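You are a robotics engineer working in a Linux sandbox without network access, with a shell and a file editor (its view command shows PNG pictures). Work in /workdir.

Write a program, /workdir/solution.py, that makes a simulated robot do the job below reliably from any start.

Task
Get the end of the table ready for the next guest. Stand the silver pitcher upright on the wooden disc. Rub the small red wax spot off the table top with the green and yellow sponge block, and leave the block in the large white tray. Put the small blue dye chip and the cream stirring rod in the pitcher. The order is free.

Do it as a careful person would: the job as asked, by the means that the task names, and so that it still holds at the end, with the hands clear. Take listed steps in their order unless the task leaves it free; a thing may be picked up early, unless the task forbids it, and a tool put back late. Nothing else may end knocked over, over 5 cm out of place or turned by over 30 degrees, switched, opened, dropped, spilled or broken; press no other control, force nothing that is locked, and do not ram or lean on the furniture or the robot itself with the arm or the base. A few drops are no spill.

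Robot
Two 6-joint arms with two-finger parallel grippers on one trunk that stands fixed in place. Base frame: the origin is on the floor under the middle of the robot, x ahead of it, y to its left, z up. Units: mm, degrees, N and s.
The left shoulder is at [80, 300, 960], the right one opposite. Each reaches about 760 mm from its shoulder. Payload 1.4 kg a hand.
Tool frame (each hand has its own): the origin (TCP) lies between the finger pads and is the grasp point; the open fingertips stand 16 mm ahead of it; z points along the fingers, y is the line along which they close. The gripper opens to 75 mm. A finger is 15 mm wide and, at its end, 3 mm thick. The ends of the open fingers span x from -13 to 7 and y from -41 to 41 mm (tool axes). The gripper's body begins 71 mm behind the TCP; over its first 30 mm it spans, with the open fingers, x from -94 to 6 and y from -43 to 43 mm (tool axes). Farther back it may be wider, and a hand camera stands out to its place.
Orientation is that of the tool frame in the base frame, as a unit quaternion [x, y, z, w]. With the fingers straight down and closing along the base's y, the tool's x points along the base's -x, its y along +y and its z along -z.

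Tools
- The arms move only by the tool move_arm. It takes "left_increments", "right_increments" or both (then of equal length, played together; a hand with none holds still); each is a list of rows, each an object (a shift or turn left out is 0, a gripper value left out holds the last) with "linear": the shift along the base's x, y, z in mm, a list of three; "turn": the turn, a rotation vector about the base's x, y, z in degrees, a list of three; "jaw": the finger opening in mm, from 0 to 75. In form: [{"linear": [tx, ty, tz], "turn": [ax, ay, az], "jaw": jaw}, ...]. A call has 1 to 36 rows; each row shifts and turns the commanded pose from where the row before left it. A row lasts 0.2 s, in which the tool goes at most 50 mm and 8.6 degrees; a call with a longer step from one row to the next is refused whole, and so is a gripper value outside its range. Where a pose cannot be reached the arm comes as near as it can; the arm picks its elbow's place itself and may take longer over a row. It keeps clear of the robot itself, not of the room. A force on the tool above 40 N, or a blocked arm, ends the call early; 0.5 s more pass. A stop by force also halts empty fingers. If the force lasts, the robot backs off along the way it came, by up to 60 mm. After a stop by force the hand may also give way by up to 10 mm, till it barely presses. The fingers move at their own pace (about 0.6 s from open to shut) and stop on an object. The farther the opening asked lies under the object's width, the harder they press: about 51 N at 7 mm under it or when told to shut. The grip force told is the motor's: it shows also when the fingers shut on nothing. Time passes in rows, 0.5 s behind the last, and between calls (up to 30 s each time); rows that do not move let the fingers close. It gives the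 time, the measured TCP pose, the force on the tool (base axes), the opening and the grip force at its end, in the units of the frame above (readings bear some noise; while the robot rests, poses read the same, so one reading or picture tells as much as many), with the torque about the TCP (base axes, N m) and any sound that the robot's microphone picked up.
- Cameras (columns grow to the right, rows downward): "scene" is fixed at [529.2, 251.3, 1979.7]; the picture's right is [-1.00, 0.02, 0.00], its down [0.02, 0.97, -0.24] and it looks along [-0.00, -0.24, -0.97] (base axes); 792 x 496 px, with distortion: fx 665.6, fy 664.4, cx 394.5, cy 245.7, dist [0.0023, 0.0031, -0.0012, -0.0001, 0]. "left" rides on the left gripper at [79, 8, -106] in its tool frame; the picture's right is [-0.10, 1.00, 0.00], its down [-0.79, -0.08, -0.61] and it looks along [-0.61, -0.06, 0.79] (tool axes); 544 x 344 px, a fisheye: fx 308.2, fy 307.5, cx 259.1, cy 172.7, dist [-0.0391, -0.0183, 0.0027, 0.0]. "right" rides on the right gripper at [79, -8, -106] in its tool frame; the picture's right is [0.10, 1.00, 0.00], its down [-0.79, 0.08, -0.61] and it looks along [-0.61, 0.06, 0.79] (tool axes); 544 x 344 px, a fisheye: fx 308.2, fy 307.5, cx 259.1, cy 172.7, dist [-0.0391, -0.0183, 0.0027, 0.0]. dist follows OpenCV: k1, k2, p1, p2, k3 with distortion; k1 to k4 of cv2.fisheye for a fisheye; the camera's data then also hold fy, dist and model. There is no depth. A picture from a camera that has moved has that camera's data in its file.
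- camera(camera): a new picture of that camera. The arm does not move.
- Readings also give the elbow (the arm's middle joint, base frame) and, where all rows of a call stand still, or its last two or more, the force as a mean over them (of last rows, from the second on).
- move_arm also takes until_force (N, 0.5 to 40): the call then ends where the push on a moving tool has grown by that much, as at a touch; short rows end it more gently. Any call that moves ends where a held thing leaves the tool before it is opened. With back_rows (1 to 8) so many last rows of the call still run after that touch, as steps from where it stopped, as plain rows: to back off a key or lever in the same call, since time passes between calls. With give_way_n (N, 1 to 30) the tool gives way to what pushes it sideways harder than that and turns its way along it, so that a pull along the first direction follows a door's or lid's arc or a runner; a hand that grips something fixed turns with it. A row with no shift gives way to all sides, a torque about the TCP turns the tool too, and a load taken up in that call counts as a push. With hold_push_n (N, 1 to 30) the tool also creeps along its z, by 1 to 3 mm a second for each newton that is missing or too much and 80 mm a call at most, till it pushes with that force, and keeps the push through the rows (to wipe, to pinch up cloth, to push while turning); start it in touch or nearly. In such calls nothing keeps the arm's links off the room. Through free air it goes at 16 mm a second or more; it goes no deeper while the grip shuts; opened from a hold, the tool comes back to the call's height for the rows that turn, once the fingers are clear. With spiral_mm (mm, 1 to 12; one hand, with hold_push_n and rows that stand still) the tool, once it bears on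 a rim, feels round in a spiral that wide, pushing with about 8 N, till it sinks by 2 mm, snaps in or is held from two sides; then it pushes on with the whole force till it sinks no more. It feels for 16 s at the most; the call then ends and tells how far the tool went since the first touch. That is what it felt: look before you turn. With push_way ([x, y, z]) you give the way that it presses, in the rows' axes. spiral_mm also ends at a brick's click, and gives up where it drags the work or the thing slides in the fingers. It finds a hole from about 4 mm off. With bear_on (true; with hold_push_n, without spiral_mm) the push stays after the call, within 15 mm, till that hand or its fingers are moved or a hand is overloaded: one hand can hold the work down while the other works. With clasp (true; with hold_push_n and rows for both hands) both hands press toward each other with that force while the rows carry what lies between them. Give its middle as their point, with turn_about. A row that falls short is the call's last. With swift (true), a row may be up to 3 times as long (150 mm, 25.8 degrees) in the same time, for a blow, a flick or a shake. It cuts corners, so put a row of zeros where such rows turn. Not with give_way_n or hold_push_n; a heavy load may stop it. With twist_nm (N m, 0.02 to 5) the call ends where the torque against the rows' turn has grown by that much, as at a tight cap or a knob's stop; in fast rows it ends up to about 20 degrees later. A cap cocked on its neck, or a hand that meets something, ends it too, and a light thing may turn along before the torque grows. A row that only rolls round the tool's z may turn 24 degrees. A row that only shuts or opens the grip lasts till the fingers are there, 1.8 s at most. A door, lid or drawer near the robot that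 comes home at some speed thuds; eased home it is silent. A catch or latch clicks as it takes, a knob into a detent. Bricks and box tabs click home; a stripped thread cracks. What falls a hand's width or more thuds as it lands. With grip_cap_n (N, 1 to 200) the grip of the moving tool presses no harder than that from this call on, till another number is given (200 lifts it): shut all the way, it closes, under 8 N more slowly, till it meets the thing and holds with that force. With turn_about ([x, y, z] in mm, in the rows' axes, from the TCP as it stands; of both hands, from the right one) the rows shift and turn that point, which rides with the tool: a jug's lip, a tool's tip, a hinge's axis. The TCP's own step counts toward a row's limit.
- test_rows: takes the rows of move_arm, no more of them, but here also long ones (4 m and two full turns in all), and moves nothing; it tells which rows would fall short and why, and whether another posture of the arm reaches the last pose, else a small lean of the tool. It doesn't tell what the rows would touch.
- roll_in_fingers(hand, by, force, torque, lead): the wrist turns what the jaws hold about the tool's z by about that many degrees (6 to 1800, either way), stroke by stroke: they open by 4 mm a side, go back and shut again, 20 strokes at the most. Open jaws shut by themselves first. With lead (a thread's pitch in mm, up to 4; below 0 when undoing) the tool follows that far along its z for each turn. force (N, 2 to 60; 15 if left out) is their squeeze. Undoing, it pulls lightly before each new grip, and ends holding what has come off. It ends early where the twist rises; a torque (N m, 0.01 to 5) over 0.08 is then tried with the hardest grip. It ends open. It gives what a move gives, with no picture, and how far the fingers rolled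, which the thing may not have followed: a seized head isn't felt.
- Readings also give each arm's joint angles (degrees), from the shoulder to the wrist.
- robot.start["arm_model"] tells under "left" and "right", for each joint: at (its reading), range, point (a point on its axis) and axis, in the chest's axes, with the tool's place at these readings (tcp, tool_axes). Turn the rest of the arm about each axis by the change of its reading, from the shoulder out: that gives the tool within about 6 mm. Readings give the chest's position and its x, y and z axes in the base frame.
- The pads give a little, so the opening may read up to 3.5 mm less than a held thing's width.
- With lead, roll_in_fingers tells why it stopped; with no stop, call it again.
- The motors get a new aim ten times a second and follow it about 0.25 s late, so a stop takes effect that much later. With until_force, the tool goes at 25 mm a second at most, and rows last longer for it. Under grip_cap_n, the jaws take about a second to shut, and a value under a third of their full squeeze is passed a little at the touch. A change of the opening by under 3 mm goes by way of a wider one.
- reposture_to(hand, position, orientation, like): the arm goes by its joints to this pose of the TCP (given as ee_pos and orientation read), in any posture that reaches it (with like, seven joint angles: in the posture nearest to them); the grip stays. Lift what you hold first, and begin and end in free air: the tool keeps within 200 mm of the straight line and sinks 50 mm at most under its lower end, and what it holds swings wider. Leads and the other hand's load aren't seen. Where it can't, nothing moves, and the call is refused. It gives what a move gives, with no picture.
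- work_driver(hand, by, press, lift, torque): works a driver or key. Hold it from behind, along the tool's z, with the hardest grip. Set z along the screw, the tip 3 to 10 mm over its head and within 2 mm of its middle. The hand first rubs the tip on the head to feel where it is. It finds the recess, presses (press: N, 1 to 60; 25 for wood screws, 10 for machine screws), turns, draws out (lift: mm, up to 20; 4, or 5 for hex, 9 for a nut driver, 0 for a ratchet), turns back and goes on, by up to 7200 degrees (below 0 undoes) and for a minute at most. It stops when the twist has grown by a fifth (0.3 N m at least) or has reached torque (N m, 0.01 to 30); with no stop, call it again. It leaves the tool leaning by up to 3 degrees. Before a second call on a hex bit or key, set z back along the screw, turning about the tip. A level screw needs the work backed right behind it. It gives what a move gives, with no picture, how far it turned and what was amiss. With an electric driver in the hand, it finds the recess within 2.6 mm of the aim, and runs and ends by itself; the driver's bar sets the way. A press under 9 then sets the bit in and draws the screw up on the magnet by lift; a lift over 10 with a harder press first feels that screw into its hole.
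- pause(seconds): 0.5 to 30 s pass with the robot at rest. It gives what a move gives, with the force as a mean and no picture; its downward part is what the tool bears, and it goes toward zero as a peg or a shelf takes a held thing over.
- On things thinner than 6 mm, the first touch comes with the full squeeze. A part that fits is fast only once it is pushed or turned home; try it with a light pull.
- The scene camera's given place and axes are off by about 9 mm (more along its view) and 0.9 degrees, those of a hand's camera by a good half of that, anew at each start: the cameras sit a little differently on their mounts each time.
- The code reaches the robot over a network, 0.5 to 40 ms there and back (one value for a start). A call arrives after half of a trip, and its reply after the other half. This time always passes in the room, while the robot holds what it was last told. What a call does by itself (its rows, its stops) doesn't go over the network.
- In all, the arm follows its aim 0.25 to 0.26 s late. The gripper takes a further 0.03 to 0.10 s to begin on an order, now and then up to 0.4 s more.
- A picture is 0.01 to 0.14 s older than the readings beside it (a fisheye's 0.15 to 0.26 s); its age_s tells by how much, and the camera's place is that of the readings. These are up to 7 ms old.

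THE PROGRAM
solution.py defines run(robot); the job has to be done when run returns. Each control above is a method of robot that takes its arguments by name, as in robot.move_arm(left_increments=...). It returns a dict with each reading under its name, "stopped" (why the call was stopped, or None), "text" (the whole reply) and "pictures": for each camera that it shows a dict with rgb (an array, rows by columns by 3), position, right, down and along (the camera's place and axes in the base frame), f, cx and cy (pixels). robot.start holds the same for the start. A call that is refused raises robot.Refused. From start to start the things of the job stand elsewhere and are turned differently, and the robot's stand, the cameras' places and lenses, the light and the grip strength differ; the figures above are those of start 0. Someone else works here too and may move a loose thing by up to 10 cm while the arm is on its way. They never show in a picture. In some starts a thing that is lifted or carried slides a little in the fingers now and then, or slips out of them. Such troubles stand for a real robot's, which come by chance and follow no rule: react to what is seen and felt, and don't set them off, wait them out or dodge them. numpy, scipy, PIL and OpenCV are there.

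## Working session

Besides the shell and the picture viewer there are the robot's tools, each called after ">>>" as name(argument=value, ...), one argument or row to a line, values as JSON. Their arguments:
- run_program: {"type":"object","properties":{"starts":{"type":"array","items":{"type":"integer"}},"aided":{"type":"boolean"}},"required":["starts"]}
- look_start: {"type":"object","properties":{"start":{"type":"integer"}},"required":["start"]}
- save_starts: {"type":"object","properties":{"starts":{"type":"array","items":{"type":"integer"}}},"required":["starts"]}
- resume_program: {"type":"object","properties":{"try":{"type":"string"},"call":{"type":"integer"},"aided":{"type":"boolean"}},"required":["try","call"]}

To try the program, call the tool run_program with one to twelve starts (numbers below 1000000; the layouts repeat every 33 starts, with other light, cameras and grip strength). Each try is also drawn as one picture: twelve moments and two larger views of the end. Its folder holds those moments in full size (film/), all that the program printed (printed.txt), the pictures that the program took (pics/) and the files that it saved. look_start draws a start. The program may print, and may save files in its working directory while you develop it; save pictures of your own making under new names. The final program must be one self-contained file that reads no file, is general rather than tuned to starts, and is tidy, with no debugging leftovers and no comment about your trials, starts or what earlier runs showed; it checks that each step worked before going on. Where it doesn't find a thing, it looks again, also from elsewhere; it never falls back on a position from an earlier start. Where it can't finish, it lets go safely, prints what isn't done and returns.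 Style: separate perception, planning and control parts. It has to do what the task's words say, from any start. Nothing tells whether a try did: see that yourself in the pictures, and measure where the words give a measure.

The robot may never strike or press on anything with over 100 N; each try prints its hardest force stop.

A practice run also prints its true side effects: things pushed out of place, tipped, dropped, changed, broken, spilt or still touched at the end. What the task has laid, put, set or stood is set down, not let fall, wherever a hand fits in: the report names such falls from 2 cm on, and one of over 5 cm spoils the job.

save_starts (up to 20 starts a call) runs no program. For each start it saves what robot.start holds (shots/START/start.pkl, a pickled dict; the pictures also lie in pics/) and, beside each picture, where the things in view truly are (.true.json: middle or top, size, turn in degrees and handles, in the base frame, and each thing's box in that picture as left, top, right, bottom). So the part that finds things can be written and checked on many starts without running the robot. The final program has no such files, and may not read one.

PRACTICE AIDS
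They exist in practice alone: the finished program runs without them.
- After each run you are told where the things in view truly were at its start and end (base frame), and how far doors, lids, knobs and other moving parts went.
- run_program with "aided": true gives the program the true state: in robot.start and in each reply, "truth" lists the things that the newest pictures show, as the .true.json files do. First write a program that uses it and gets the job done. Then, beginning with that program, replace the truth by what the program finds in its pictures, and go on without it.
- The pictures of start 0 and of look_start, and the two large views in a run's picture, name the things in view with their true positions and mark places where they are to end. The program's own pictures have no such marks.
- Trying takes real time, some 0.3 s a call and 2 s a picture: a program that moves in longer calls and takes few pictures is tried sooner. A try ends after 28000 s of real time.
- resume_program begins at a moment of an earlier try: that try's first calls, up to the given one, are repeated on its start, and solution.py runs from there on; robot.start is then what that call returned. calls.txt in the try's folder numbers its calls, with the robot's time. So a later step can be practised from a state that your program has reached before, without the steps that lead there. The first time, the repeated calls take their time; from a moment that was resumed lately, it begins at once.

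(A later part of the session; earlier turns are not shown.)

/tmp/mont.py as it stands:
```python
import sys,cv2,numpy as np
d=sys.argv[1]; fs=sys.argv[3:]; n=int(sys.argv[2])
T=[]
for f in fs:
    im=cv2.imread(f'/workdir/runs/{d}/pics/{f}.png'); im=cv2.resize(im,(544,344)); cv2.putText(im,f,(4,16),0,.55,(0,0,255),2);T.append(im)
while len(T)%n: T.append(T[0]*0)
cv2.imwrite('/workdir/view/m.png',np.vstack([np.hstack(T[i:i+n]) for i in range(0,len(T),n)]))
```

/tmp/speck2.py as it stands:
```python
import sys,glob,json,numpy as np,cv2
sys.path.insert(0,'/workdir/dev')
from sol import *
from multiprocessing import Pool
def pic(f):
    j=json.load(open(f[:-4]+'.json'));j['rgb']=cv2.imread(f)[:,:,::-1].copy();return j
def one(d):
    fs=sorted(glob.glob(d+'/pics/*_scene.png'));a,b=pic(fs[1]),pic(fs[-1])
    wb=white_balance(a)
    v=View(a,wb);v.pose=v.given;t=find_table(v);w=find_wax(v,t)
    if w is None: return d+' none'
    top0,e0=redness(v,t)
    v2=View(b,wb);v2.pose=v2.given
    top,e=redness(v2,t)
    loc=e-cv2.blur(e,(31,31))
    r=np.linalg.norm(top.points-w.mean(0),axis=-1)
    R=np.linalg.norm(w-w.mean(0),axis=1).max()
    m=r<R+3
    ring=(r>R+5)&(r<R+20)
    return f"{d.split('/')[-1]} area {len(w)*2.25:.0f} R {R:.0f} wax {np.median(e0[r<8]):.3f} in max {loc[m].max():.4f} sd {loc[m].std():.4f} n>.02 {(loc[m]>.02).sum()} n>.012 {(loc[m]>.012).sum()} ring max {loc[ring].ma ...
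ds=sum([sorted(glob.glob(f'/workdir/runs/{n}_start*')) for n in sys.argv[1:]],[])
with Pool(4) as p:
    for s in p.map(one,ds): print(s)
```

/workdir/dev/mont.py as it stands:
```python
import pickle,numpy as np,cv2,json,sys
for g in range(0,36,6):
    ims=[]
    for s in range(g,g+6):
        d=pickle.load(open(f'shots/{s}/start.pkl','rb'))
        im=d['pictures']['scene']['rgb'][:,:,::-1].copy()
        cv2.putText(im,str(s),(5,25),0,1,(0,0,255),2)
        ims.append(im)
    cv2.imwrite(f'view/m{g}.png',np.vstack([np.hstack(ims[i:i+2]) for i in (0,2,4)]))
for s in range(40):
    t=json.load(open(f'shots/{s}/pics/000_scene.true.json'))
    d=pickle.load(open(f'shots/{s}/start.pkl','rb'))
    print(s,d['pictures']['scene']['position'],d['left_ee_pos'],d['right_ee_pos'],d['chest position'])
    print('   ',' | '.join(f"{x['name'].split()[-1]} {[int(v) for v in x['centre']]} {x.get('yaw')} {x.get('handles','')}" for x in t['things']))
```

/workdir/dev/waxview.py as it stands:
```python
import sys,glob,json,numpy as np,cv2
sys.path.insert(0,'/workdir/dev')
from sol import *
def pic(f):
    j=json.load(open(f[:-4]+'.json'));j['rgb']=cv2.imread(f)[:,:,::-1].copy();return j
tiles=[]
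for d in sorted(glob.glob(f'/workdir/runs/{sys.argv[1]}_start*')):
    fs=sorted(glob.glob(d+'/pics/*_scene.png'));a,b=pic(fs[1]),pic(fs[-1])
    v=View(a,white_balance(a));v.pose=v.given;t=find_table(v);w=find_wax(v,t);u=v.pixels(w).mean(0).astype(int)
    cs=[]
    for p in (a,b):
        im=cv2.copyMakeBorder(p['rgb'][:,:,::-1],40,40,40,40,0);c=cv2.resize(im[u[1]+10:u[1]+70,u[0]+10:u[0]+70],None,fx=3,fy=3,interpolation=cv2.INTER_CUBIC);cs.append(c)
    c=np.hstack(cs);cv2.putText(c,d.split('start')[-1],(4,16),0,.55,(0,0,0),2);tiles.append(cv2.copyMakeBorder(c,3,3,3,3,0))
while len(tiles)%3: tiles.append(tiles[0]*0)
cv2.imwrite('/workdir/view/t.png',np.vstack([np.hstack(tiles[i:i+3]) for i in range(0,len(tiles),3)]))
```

View /workdir/view/m.png

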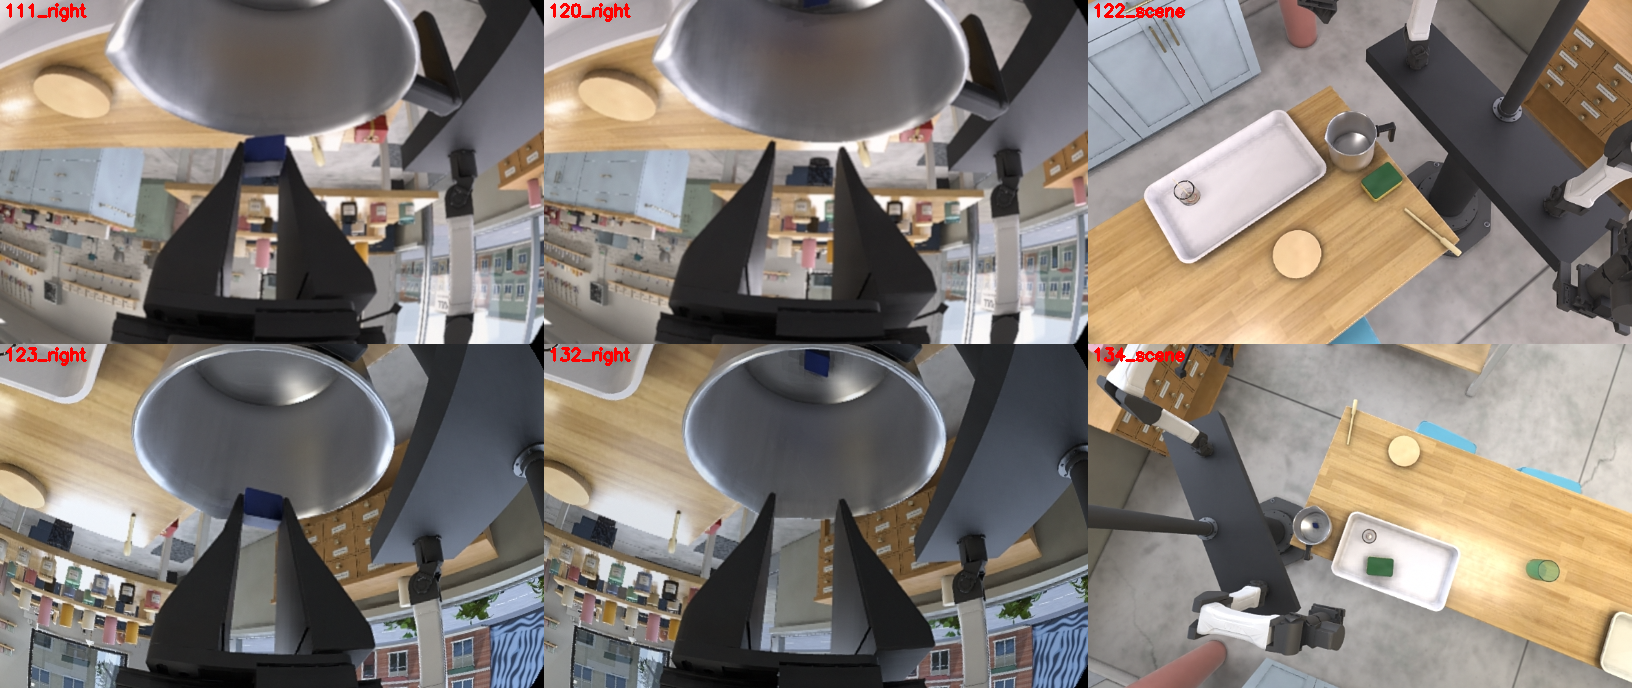

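>>> run_program(
  starts=[53000,53001,53002,53003,53004,53005,53006,53007,53008,53009,53010,53011],
)

```text
start 53000: the program ran to its end; ended at 453 s after 227 calls; force stops 0; side effects: none; picture: runs/046_start53000/film.png
truly, at the start (base frame, mm): pouring pitcher middle [808.0, -212.0, 960.0], turned -83.0 degrees; large wooden lid middle [623.0, 102.0, 907.0], turned -34.0 degrees; sponge middle [392.0, -196.0, 916.0]; work tray middle [697.0, -162.0, 920.0], turned -93.0 degrees; dye chip middle [426.0, 253.0, 906.0], turned 127.0 degrees; stirring rod middle [347.0, 257.0, 907.0], turned 180.0 degrees; votive jar middle [580.0, -105.0, 929.0], turned -93.0 degrees; extra long wick middle [580.0, -105.0, 968.0], turned -93.0 degrees
truly, at the end (base frame, mm): pouring pitcher middle [647.0, 106.0, 970.0], turned 3.0 degrees; large wooden lid middle [623.0, 102.0, 907.0], turned -34.0 degrees; sponge middle [640.0, -197.0, 920.0]; work tray middle [686.0, -157.0, 920.0], turned -92.0 degrees; dye chip middle [627.0, 114.0, 924.0], turned -156.0 degrees; stirring rod middle [617.0, 113.0, 984.0], turned 40.0 degrees
The job is done.

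start 53001: the program ran to its end; ended at 323 s after 169 calls; force stops 0; side effects: none; picture: runs/046_start53001/film.png
truly, at the start (base frame, mm): pouring pitcher middle [607.0, -76.0, 960.0], turned 116.0 degrees; large wooden lid middle [639.0, 190.0, 907.0], turned 171.0 degrees; sponge middle [400.0, -166.0, 916.0]; work tray middle [728.0, -87.0, 920.0], turned 106.0 degrees; dye chip middle [379.0, 101.0, 906.0], turned 110.0 degrees; stirring rod middle [347.0, 257.0, 907.0], turned 180.0 degrees
truly, at the end (base frame, mm): pouring pitcher middle [628.0, 213.0, 970.0], turned 121.0 degrees; large wooden lid middle [639.0, 190.0, 907.0], turned 171.0 degrees; sponge middle [620.0, -140.0, 920.0]; work tray middle [728.0, -89.0, 920.0], turned 106.0 degrees; dye chip middle [682.0, 198.0, 927.0], turned 12.0 degrees; stirring rod middle [633.0, 189.0, 984.0], turned 51.0 degrees
The job is done.

start 53002: the program ran to its end; ended at 533 s after 279 calls; force stops 0; side effects: none; picture: runs/046_start53002/film.png
truly, at the start (base frame, mm): pouring pitcher middle [770.0, -347.0, 960.0], turned -43.0 degrees; large wooden lid middle [781.0, 19.0, 907.0], turned -128.0 degrees; sponge middle [404.0, -230.0, 916.0]; work tray middle [653.0, -380.0, 920.0], turned -53.0 degrees; dye chip middle [671.0, 84.0, 906.0], turned -137.0 degrees; stirring rod middle [640.0, 149.0, 907.0], turned 135.0 degrees; votive jar middle [527.0, -412.0, 929.0], turned -53.0 degrees; extra long wick middle [527.0, -412.0, 968.0], turned -53.0 degrees
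truly, at the end (base frame, mm): pouring pitcher middle [755.0, 32.0, 970.0], turned 154.0 degrees; large wooden lid middle [781.0, 19.0, 907.0], turned -128.0 degrees; sponge middle [610.0, -359.0, 920.0]; work tray middle [646.0, -382.0, 920.0], turned -54.0 degrees; dye chip middle [799.0, 35.0, 924.0], turned -106.0 degrees; stirring rod middle [777.0, 12.0, 984.0], turned -75.0 degrees; extra long wick middle [520.0, -413.0, 968.0], turned -54.0 degrees; votive jar middle [520.0, -413.0, 929.0], turned -54.0 degrees
With the rod: the pitcher does not show in its place.
In setting the rod down: no place for it is in reach.
The job is done.

start 53003: the program ran to its end; ended at 332 s after 171 calls; force stops 0; side effects: none; picture: runs/046_start53003/film.png
truly, at the start (base frame, mm): pouring pitcher middle [626.0, 2.0, 960.0], turned 95.0 degrees; large wooden lid middle [608.0, 196.0, 907.0], turned 81.0 degrees; sponge middle [388.0, -228.0, 916.0]; work tray middle [736.0, -50.0, 920.0], turned 85.0 degrees; dye chip middle [387.0, 77.0, 906.0], turned -114.0 degrees; stirring rod middle [347.0, 257.0, 907.0], turned 180.0 degrees
truly, at the end (base frame, mm): pouring pitcher middle [604.0, 222.0, 970.0], turned 96.0 degrees; large wooden lid middle [608.0, 196.0, 907.0], turned 81.0 degrees; sponge middle [613.0, -84.0, 920.0]; work tray middle [736.0, -51.0, 920.0], turned 86.0 degrees; dye chip middle [648.0, 187.0, 924.0], turned 18.0 degrees; stirring rod middle [606.0, 186.0, 985.0], turned -37.0 degrees
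The job is done.

start 53004: the program ran to its end; ended at 432 s after 223 calls; force stops 0; side effects: none; picture: runs/046_start53004/film.png
truly, at the start (base frame, mm): pouring pitcher middle [645.0, -309.0, 960.0], turned 55.0 degrees; large wooden lid middle [752.0, -73.0, 907.0], turned -33.0 degrees; sponge middle [325.0, -204.0, 916.0]; work tray middle [695.0, -419.0, 920.0], turned 45.0 degrees; dye chip middle [604.0, -64.0, 906.0], turned 160.0 degrees; stirring rod middle [640.0, 149.0, 907.0], turned 135.0 degrees
truly, at the end (base frame, mm): pouring pitcher middle [725.0, -82.0, 970.0], turned -158.0 degrees; large wooden lid middle [752.0, -73.0, 907.0], turned -33.0 degrees; sponge middle [594.0, -350.0, 920.0]; work tray middle [695.0, -419.0, 920.0], turned 45.0 degrees; dye chip middle [746.0, -50.0, 924.0], turned -105.0 degrees; stirring rod middle [759.0, -70.0, 985.0], turned 71.0 degrees
The job is done.

start 53005: the program ran to its end; ended at 523 s after 236 calls; force stops 0; side effects: none; picture: runs/046_start53005/film.png
truly, at the start (base frame, mm): pouring pitcher middle [760.0, -267.0, 960.0], turned -175.0 degrees; large wooden lid middle [575.0, 207.0, 907.0], turned 103.0 degrees; sponge middle [492.0, -266.0, 916.0]; work tray middle [812.0, -157.0, 920.0], turned 175.0 degrees; dye chip middle [600.0, 87.0, 906.0], turned 54.0 degrees; stirring rod middle [447.0, 207.0, 907.0], turned 180.0 degrees
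truly, at the end (base frame, mm): pouring pitcher middle [542.0, 201.0, 970.0], turned -167.0 degrees; large wooden lid middle [575.0, 207.0, 907.0], turned 103.0 degrees; sponge middle [783.0, -298.0, 920.0]; work tray middle [810.0, -165.0, 920.0], turned 175.0 degrees; dye chip middle [590.0, 205.0, 924.0], turned 39.0 degrees; stirring rod middle [569.0, 197.0, 984.0], turned -117.0 degrees
The job is done.

start 53006: the program ran to its end; ended at 417 s after 209 calls; force stops 0; side effects: none; picture: runs/046_start53006/film.png
truly, at the start (base frame, mm): pouring pitcher middle [697.0, -386.0, 960.0], turned 175.0 degrees; large wooden lid middle [470.0, 59.0, 907.0], turned -111.0 degrees; sponge middle [479.0, -387.0, 916.0]; work tray middle [768.0, -287.0, 920.0], turned 165.0 degrees; dye chip middle [524.0, -152.0, 906.0], turned 135.0 degrees; stirring rod middle [347.0, 57.0, 907.0], turned 180.0 degrees
truly, at the end (base frame, mm): pouring pitcher middle [445.0, 58.0, 970.0], turned -169.0 degrees; sponge middle [705.0, -416.0, 920.0]; work tray middle [759.0, -289.0, 920.0], turned 166.0 degrees; dye chip middle [504.0, 87.0, 924.0], turned -141.0 degrees; stirring rod middle [475.0, 71.0, 984.0], turned 118.0 degrees
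With the chip: the chip has been moved.
The job is done.

start 53007: the program ran to its end; ended at 371 s after 192 calls; force stops 0; side effects: none; picture: runs/046_start53007/film.png
truly, at the start (base frame, mm): pouring pitcher middle [663.0, -217.0, 960.0], turned 98.0 degrees; large wooden lid middle [598.0, 99.0, 907.0], turned 19.0 degrees; sponge middle [387.0, -307.0, 916.0]; work tray middle [775.0, -264.0, 920.0], turned 88.0 degrees; dye chip middle [404.0, 133.0, 906.0], turned 83.0 degrees; stirring rod middle [347.0, 157.0, 907.0], turned 180.0 degrees
truly, at the end (base frame, mm): pouring pitcher middle [587.0, 124.0, 970.0], turned 119.0 degrees; large wooden lid middle [598.0, 99.0, 907.0], turned 19.0 degrees; sponge middle [654.0, -302.0, 920.0]; work tray middle [775.0, -264.0, 920.0], turned 88.0 degrees; dye chip middle [621.0, 114.0, 924.0], turned 70.0 degrees; stirring rod middle [592.0, 102.0, 984.0], turned 77.0 degrees
The job is done.

start 53008: the program ran to its end; ended at 404 s after 204 calls; force stops 0; side effects: none; picture: runs/046_start53008/film.png
truly, at the start (base frame, mm): pouring pitcher middle [666.0, -97.0, 960.0], turned 100.0 degrees; large wooden lid middle [649.0, 224.0, 907.0], turned -24.0 degrees; sponge middle [488.0, -206.0, 916.0]; work tray middle [780.0, -140.0, 920.0], turned 90.0 degrees; dye chip middle [473.0, 63.0, 906.0], turned -118.0 degrees; stirring rod middle [447.0, 257.0, 907.0], turned 180.0 degrees
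truly, at the end (base frame, mm): pouring pitcher middle [623.0, 226.0, 970.0], turned -176.0 degrees; large wooden lid middle [649.0, 224.0, 907.0], turned -24.0 degrees; sponge middle [661.0, -177.0, 920.0]; work tray middle [780.0, -140.0, 920.0], turned 90.0 degrees; dye chip middle [662.0, 266.0, 927.0], turned 129.0 degrees; stirring rod middle [657.0, 220.0, 984.0], turned -24.0 degrees
The job is done.

start 53009: the program ran to its end; ended at 339 s after 182 calls; force stops 0; side effects: none; picture: runs/046_start53009/film.png
truly, at the start (base frame, mm): pouring pitcher middle [654.0, -127.0, 960.0], turned 105.0 degrees; large wooden lid middle [473.0, 139.0, 907.0], turned 69.0 degrees; sponge middle [391.0, -250.0, 916.0]; work tray middle [771.0, -159.0, 920.0], turned 95.0 degrees; dye chip middle [407.0, -39.0, 906.0], turned -77.0 degrees; stirring rod middle [347.0, 157.0, 907.0], turned 180.0 degrees
truly, at the end (base frame, mm): pouring pitcher middle [450.0, 151.0, 970.0], turned 154.0 degrees; large wooden lid middle [473.0, 139.0, 907.0], turned 69.0 degrees; sponge middle [653.0, -213.0, 920.0]; work tray middle [771.0, -160.0, 920.0], turned 96.0 degrees; dye chip middle [490.0, 112.0, 924.0], turned -81.0 degrees; stirring rod middle [473.0, 148.0, 984.0], turned 77.0 degrees
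The job is done.

start 53010: the program ran to its end; ended at 453 s after 231 calls; force stops 0; side effects: none; picture: runs/046_start53010/film.png
truly, at the start (base frame, mm): pouring pitcher middle [703.0, -168.0, 960.0], turned 115.0 degrees; large wooden lid middle [578.0, 134.0, 907.0], turned -130.0 degrees; sponge middle [489.0, -213.0, 916.0]; work tray middle [824.0, -181.0, 920.0], turned 105.0 degrees; dye chip middle [461.0, 139.0, 906.0], turned 99.0 degrees; stirring rod middle [397.0, 207.0, 907.0], turned 180.0 degrees
truly, at the end (base frame, mm): pouring pitcher middle [555.0, 131.0, 970.0], turned 179.0 degrees; large wooden lid middle [578.0, 134.0, 907.0], turned -130.0 degrees; sponge middle [687.0, -175.0, 920.0]; work tray middle [824.0, -181.0, 920.0], turned 105.0 degrees; dye chip middle [612.0, 118.0, 924.0], turned 141.0 degrees; stirring rod middle [576.0, 126.0, 984.0], turned -70.0 degrees
With the pitcher: the disc does not show in its place.
The job is done.

start 53011: the program ran to its end; ended at 412 s after 204 calls; force stops 0; side effects: none; picture: runs/046_start53011/film.png
truly, at the start (base frame, mm): pouring pitcher middle [609.0, -470.0, 960.0], turned 149.0 degrees; large wooden lid middle [711.0, -63.0, 907.0], turned -164.0 degrees; sponge middle [371.0, -190.0, 916.0]; work tray middle [716.0, -412.0, 920.0], turned 139.0 degrees; dye chip middle [658.0, 74.0, 906.0], turned -88.0 degrees; stirring rod middle [640.0, 149.0, 907.0], turned 135.0 degrees
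truly, at the end (base frame, mm): pouring pitcher middle [686.0, -53.0, 970.0], turned 162.0 degrees; large wooden lid middle [711.0, -63.0, 907.0], turned -164.0 degrees; sponge middle [596.0, -485.0, 920.0]; work tray middle [717.0, -414.0, 920.0], turned 140.0 degrees; dye chip middle [723.0, -77.0, 924.0], turned -69.0 degrees; stirring rod middle [721.0, -63.0, 984.0], turned -12.0 degrees
The job is done.
```

```bash
cd /workdir; python3 dev/waxview.py 046; python3 /tmp/speck2.py 046; ls runs/046_start53002/pics | grep png | tr '\n' ' '; echo; ls runs/046_start53010/pics | grep png | tr '\n' ' '
python3 - <<'E'
import glob,cv2,numpy as np
T=[]
for d in sorted(glob.glob('/workdir/runs/046_start*')):
    im=cv2.imread(sorted(glob.glob(d+'/pics/*_scene.png'))[-1]);im=cv2.resize(im,(594,372));cv2.putText(im,d[-5:],(4,18),0,.6,(0,0,255),2);T.append(im)
cv2.imwrite('/workdir/view/e.png',np.vstack([np.hstack(T[i:i+3]) for i in range(0,12,3)]))
E
```

```text
046_start53000 area 1323 R 25 wax 0.077 in max 0.0036 sd 0.0012 n>.02 0 n>.012 0 ring max 0.0028
046_start53001 area 1359 R 25 wax 0.081 in max 0.0041 sd 0.0013 n>.02 0 n>.012 0 ring max 0.0033
046_start53002 area 1316 R 24 wax 0.081 in max 0.0033 sd 0.0013 n>.02 0 n>.012 0 ring max 0.0030
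046_start53003 area 1231 R 23 wax 0.076 in max 0.0028 sd 0.0010 n>.02 0 n>.012 0 ring max 0.0027
046_start53004 area 1310 R 24 wax 0.076 in max 0.0044 sd 0.0015 n>.02 0 n>.012 0 ring max 0.0031
046_start53005 area 1361 R 25 wax 0.077 in max 0.0033 sd 0.0012 n>.02 0 n>.012 0 ring max 0.0025
046_start53006 area 1310 R 25 wax 0.077 in max 0.0043 sd 0.0014 n>.02 0 n>.012 0 ring max 0.0026
046_start53007 area 1393 R 25 wax 0.083 in max 0.0029 sd 0.0013 n>.02 0 n>.012 0 ring max 0.0029
046_start53008 area 1332 R 25 wax 0.075 in max 0.0050 sd 0.0015 n>.02 0 n>.012 0 ring max 0.0024
046_start53009 area 1184 R 23 wax 0.077 in max 0.0039 sd 0.0016 n>.02 0 n>.012 0 ring max 0.0023
046_start53010 area 1238 R 24 wax 0.077 in max 0.0037 sd 0.0012 n>.02 0 n>.012 0 ring max 0.0023
046_start53011 area 1294 R 24 wax 0.079 in max 0.0033 sd 0.0012 n>.02 0 n>.012 0 ring max 0.0029
000_left.png 000_right.png 000_scene.png 004_scene.png 007_left.png 009_left.png 013_right.png 016_right.png 018_scene.png 022_right.png 023_scene.png 025_right.png 026_scene.png 034_right.png 035_scene.png 048_right.png 049_scene.png 051_right.png 052_scene.png 063_scene.png 067_right.png 068_scene.png 070_right.png 071_scene.png 082_scene.png 086_right.png 087_scene.png 089_right.png 090_scene.png 099_right.png 102_right.png 103_scene.png 117_scene.png 120_right.png 121_scene.png 123_right.png 124_scene.png 134_scene.png 138_left.png 139_scene.png 141_left.png 142_scene.png 158_left.png 159_scene.png 161_left.png 162_scene.png 174_left.png 176_scene.png 179_left.png 180_scene.png 182_left.png 183_scene.png 193_left.png 196_left.png 197_scene.png 199_left.png 200_scene.png 204_left.png 205_scene.png 215_scene.png 218_left.png 219_scene.png 221_left.png 222_scene.png 231_left.png 233_left.png 234_scene.png 236_left.png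 237_scene.png 246_scene.png 249_right.png 250_scene.png 252_right.png 253_scene.png 261_right.png 263_right.png 264_scene.png 272_scene.png 275_right.png 276_scene.png 278_right.png 279_scene.png 286_right.png 288_right.png 289_scene.png 291_right.png 292_scene.png 303_right.png 305_scene.png 
000_left.png 000_right.png 000_scene.png 004_scene.png 007_left.png 009_left.png 013_right.png 016_right.png 018_scene.png 022_right.png 023_scene.png 025_right.png 026_scene.png 037_right.png 038_scene.png 050_right.png 051_scene.png 061_scene.png 065_right.png 066_scene.png 068_right.png 069_scene.png 080_right.png 082_right.png 083_scene.png 092_scene.png 096_left.png 097_scene.png 099_left.png 100_scene.png 109_left.png 110_scene.png 112_left.png 113_scene.png 123_left.png 125_scene.png 129_left.png 130_scene.png 132_left.png 133_scene.png 139_left.png 142_left.png 143_scene.png 145_left.png 146_scene.png 149_left.png 150_scene.png 160_scene.png 163_left.png 164_scene.png 166_left.png 167_scene.png 177_left.png 180_left.png 181_scene.png 183_left.png 184_scene.png 196_scene.png 199_right.png 200_scene.png 202_right.png 203_scene.png 210_right.png 211_scene.png 213_right.png 214_scene.png 222_scene.png 225_left.png 226_scene.png 228_left.png 229_scene.png 237_left.png 241_left.png 242_scene.png 244_left.png 245_scene.png 255_left.png 257_scene.png 
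```

View /workdir/view/t.png

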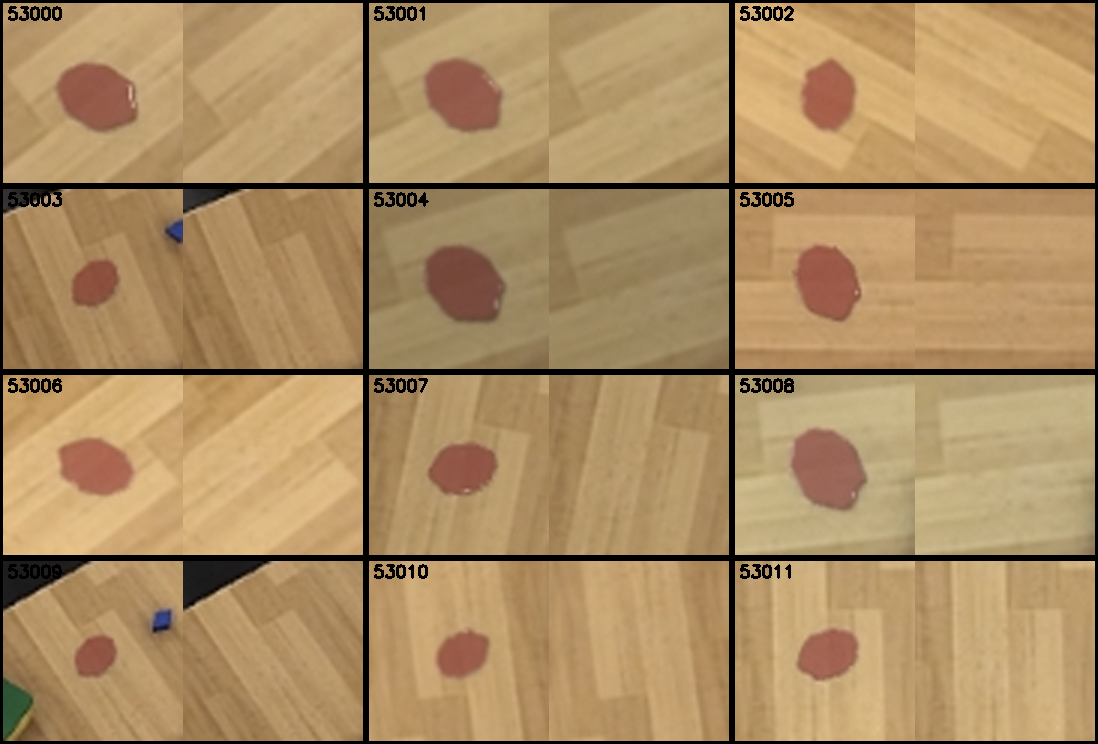

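View /workdir/view/e.png

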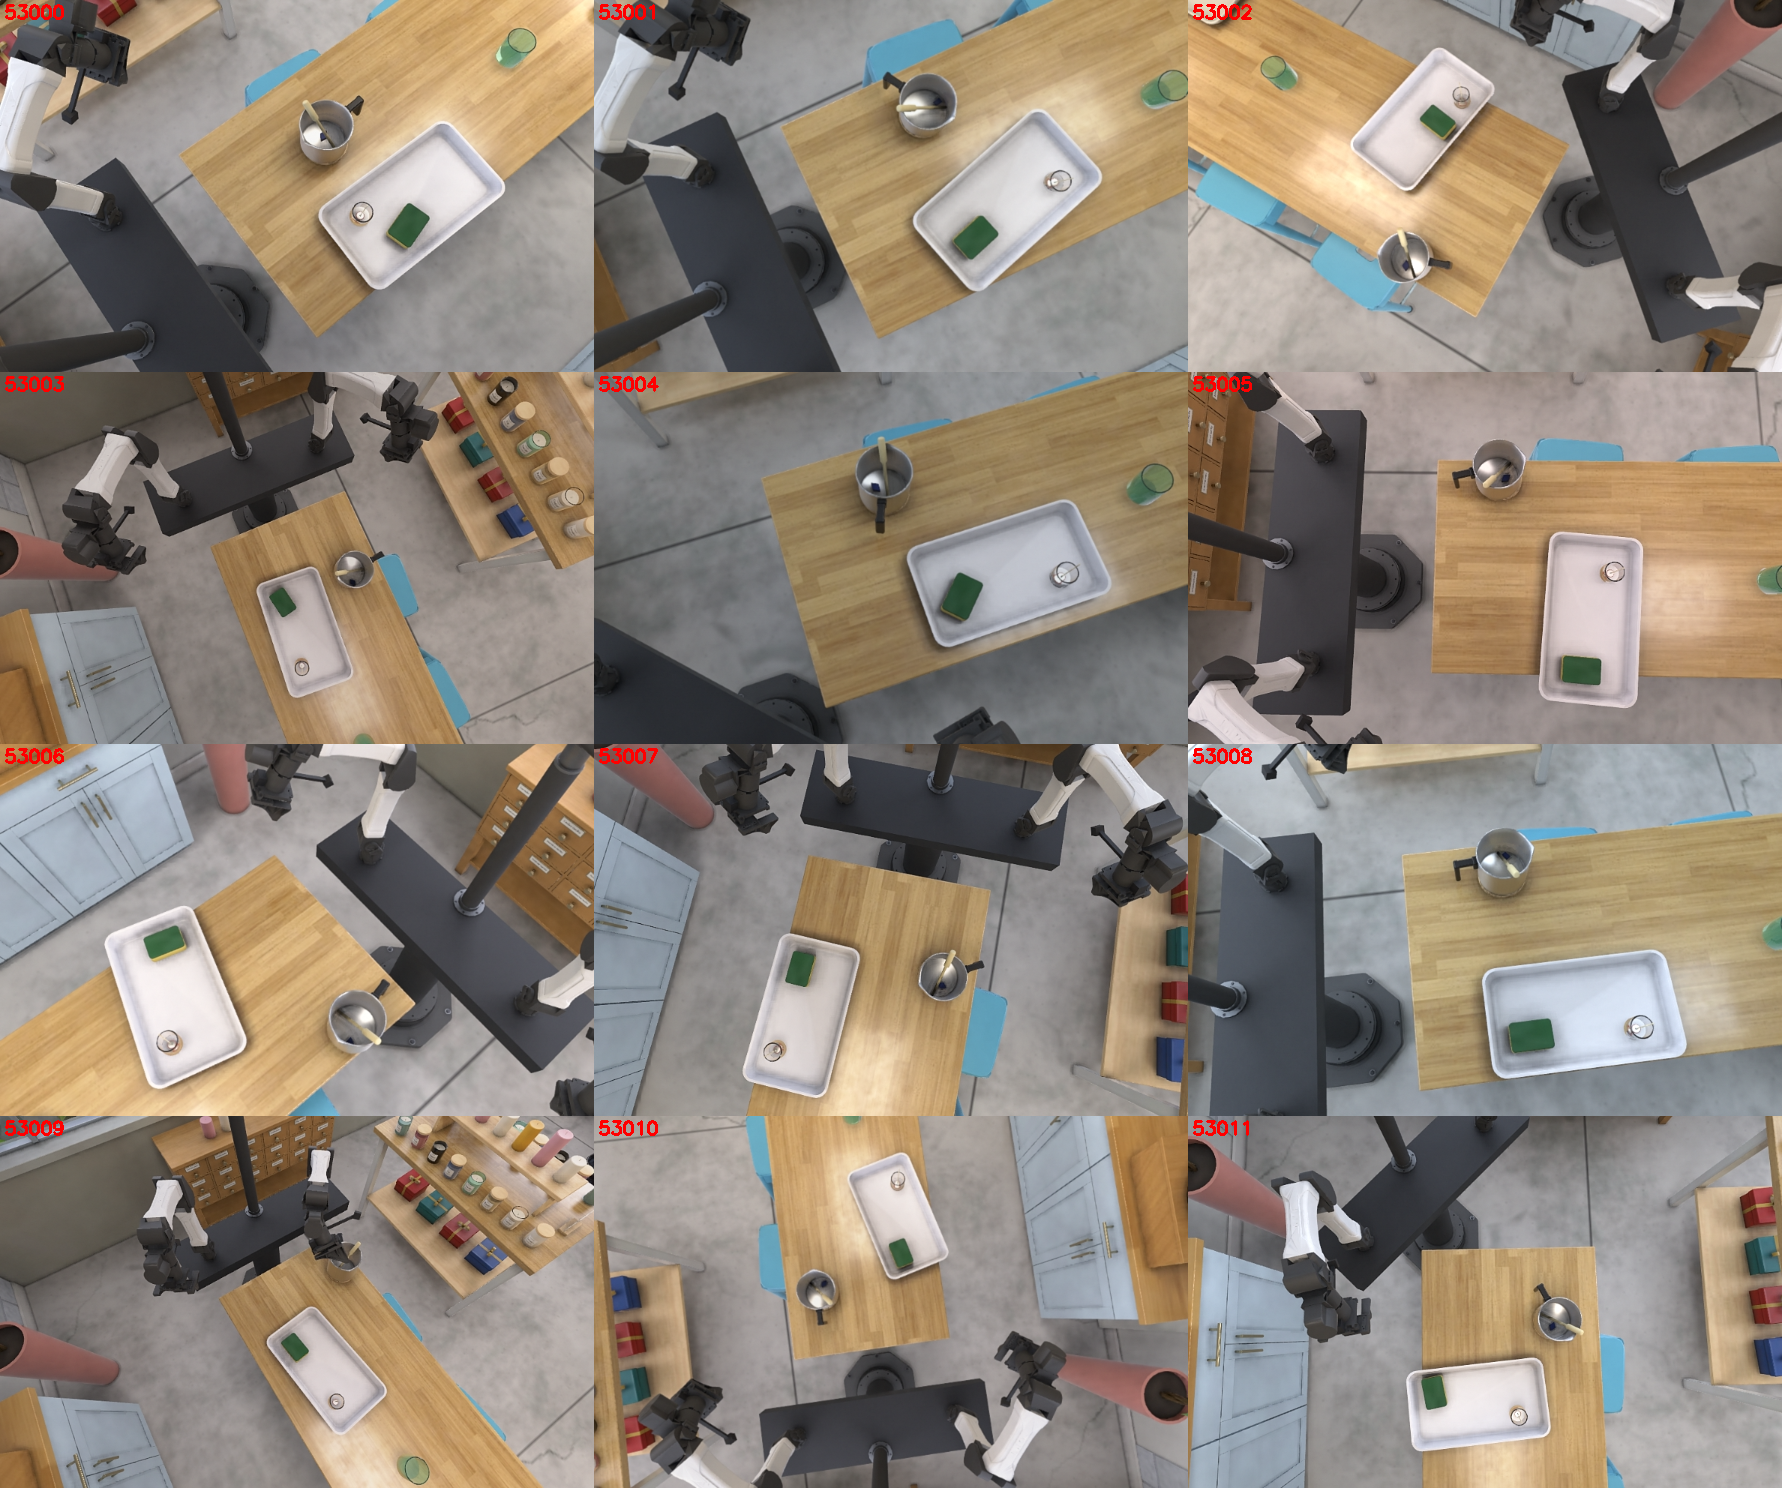

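View /workdir/runs/046_start53002/film.png

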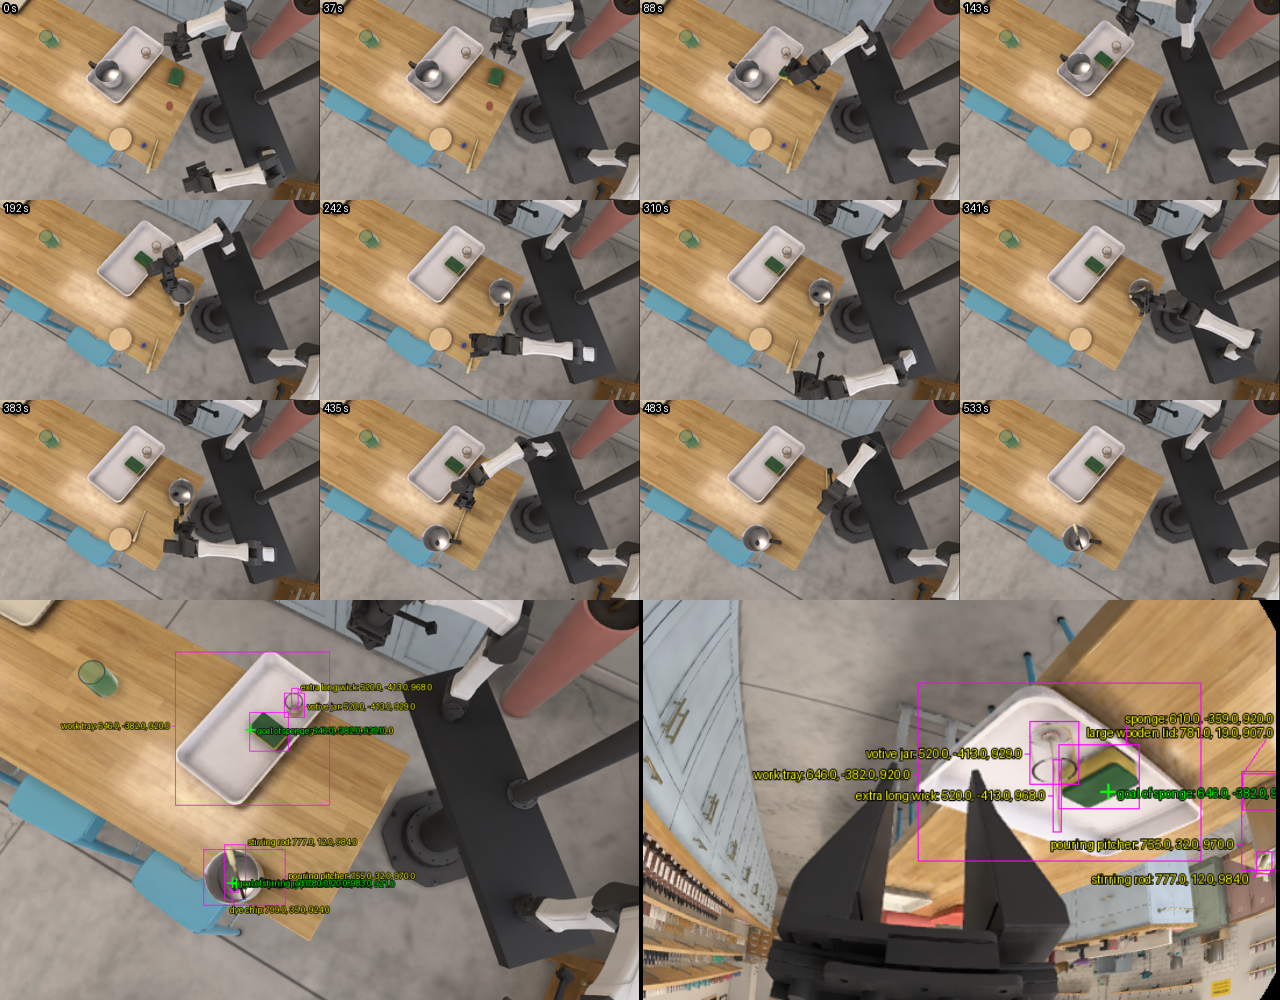

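```bash
cd /workdir; python3 /tmp/mont.py 046_start53002 3 196_left 199_left 200_scene 204_left 205_scene 215_scene; sed -n 2899,2965p solution.py; grep -n "def bring" -A48 solution.py
```

```text
        arm.move(shifted(world.tool(hand), 25 * UP), GENTLE)

    # ---- after trouble

    def recover(self, hand):
        """Sets down what a hand still holds, at a free place or else on the spot, and draws the hand clear."""
        world, arm, thing = self.world, self.arms[hand], self.world.held(hand)
        for as_it_hangs in (False, True) * 2:
            if not world.held(hand) or arm.has_lost_its_load():
                break
            with reporting(f"setting the {thing} down"):
                self.set_aside(hand, as_it_hangs)
                return
            if as_it_hangs and world.held(hand) and self.lower(hand):
                break
        if world.held(hand):
            world.let_go(thing, resting(20, 20))
        self.draw_clear(hand)

    def set_aside(self, hand, as_it_hangs):
        world, thing = self.world, self.world.held(hand)
        with reporting(f"lifting the {thing}"):
            self.arms[hand].move(shifted(world.tool(hand), 15 * UP), GENTLE)
        if self.arms[hand].has_lost_its_load():
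            raise Trouble("it is no longer in the fingers")
        station = self.planner().table_station(thing)
        self.put_down(hand, self.planner().as_it_hangs(hand, station) if as_it_hangs else station)
        world.let_go(thing, resting(20, 20) if as_it_hangs else resting(6, 6))

    def lower(self, hand):
        """Lowers a load that is over the table, and tells whether it has come down."""
        def height():
            pose = world.pose(thing)
            return place(pose, BODIES[thing][:, :3])[:, 2].min() - world.support_z(pose[:3, 3])

        world, arm, thing = self.world, self.arms[hand], self.world.held(hand)
        if arm.has_lost_its_load() or not over_table(world.pose("table"), world.pose(thing)[:3, 3], 25):
            return False
        with reporting(f"lowering the {thing}"):
            arm.move(shifted(world.tool(hand), -height() * UP), GENTLE)
        return height() < 25

    def draw_clear(self, hand):
        """Eases off, opens the fingers, and takes them a short way from whatever is near."""
        arm, wide = self.arms[hand], max(self.world.opening(hand) + 16, 42)
        for _ in range(4):
            with reporting("letting go"):
                arm.relax()
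                arm.set_jaws(wide)
                break
        with reporting("drawing clear"):
            arm.move(self.planner().way_out(hand), GENTLE)


def run(robot):
    job = Job(robot)
    try:
        undone = job.run()
    except Trouble as trouble:
        undone = [str(trouble)] + (job.planner().undone() if "table" in job.world.anchors else [])
    print("Not done: " + "; ".join(undone) + "." if undone else "The job is done.")
2815:    def bring(self, hand, station):
2816-        """Brings a hand's load to the entry of the best goal, also if it slides or things are moved meanwhile."""
2817-        world, arm, choice = self.world, self.arms[hand], None
2818-        for short in [130] * (station.base != "table") + [0] * 4:
2819-            choice = self.planner().goal_for_load(hand, station, choice)
2820-            if choice is None:
2821-                raise Trouble("no place for it is in reach")
2822-            entry, goal = station.entries[choice], station.goals[choice]
2823-            arm.travel(world.joints_to(hand, self.tool_for(hand, station, entry)), short)
2824-            moved, lost = self.notice_moves(hand, station.base)
2825-            if lost and not self.alarms:
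2826-                raise Moved(f"the {station.base} does not show in its place")
2827-            shift, angle = gap_between(world.tool(hand), self.tool_for(hand, station, entry))
2828-            if not short and not moved and shift < 25 and angle < 12:
2829-                arm.arrive(self.tool_for(hand, station, entry), within=2.5)
2830-                return entry, goal
2831-        raise Trouble("things do not stay in their places")
2832-
2833-    def put_down(self, hand, station):
2834-        world, arm, thing = self.world, self.arms[hand], self.world.held(hand)
2835-        entry, goal = self.bring(hand, station)
2836-        arm.move(self.tool_for(hand, station, between(entry, goal, [0.7])[0]), GENTLE, within=2.5)
2837-        arm.move(self.tool_for(hand, station, goal), GENTLE, learn=0)
2838-        arm.relax()
2839-        arm.set_jaws(max(HOLDS[thing].after, world.opening(hand) + 8))
2840-        if station.of_tool:
2841-            world.put(thing, world.pose("pitcher"), resting(3, 3), "pitcher")
2842-            arm.move(self.tool_for(hand, station, entry), GENTLE)
2843-        else:
2844-            holder = "pitcher" if station.base == "pitcher" else None
2845-            world.put(thing, world.pose(station.base) @ goal, resting(6, 6), holder)
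2846-            arm.move(world.tool(hand) @ BACKED_OFF, GENTLE)
2847-        if station.base == "pitcher":
2848-            view = self.look(hand)
2849-            for inside in world.riding_with("pitcher"):
2850-                world.search_pitcher(view, inside)
2851-
2852-    def wipe(self, hand):
2853-        """Presses the sponge on the wax and rubs in circles that widen and narrow again."""
2854-        world, arm = self.world, self.arms[hand]
2855-        station = self.planner().wax_station()
2856-        down = self.tool_for(hand, station, self.bring(hand, station)[1])
2857-        on_wax = shifted(world.pose("sponge"), down[:3, 3] - world.tool(hand)[:3, 3])
2858-        room = self.planner().room_around("sponge", on_wax)
2859-        arm.move(down, GENTLE, learn=0)
2860-        arm.exert(-5 * UP)
2861-        turns = np.radians(np.arange(0, 3601, 30))
2862-        from_ends = np.minimum(turns, turns[::-1])
2863-        radii = np.clip(room - 10, 6, 26) * np.minimum(1, np.minimum(from_ends, 0.4 + from_ends / 25))
```

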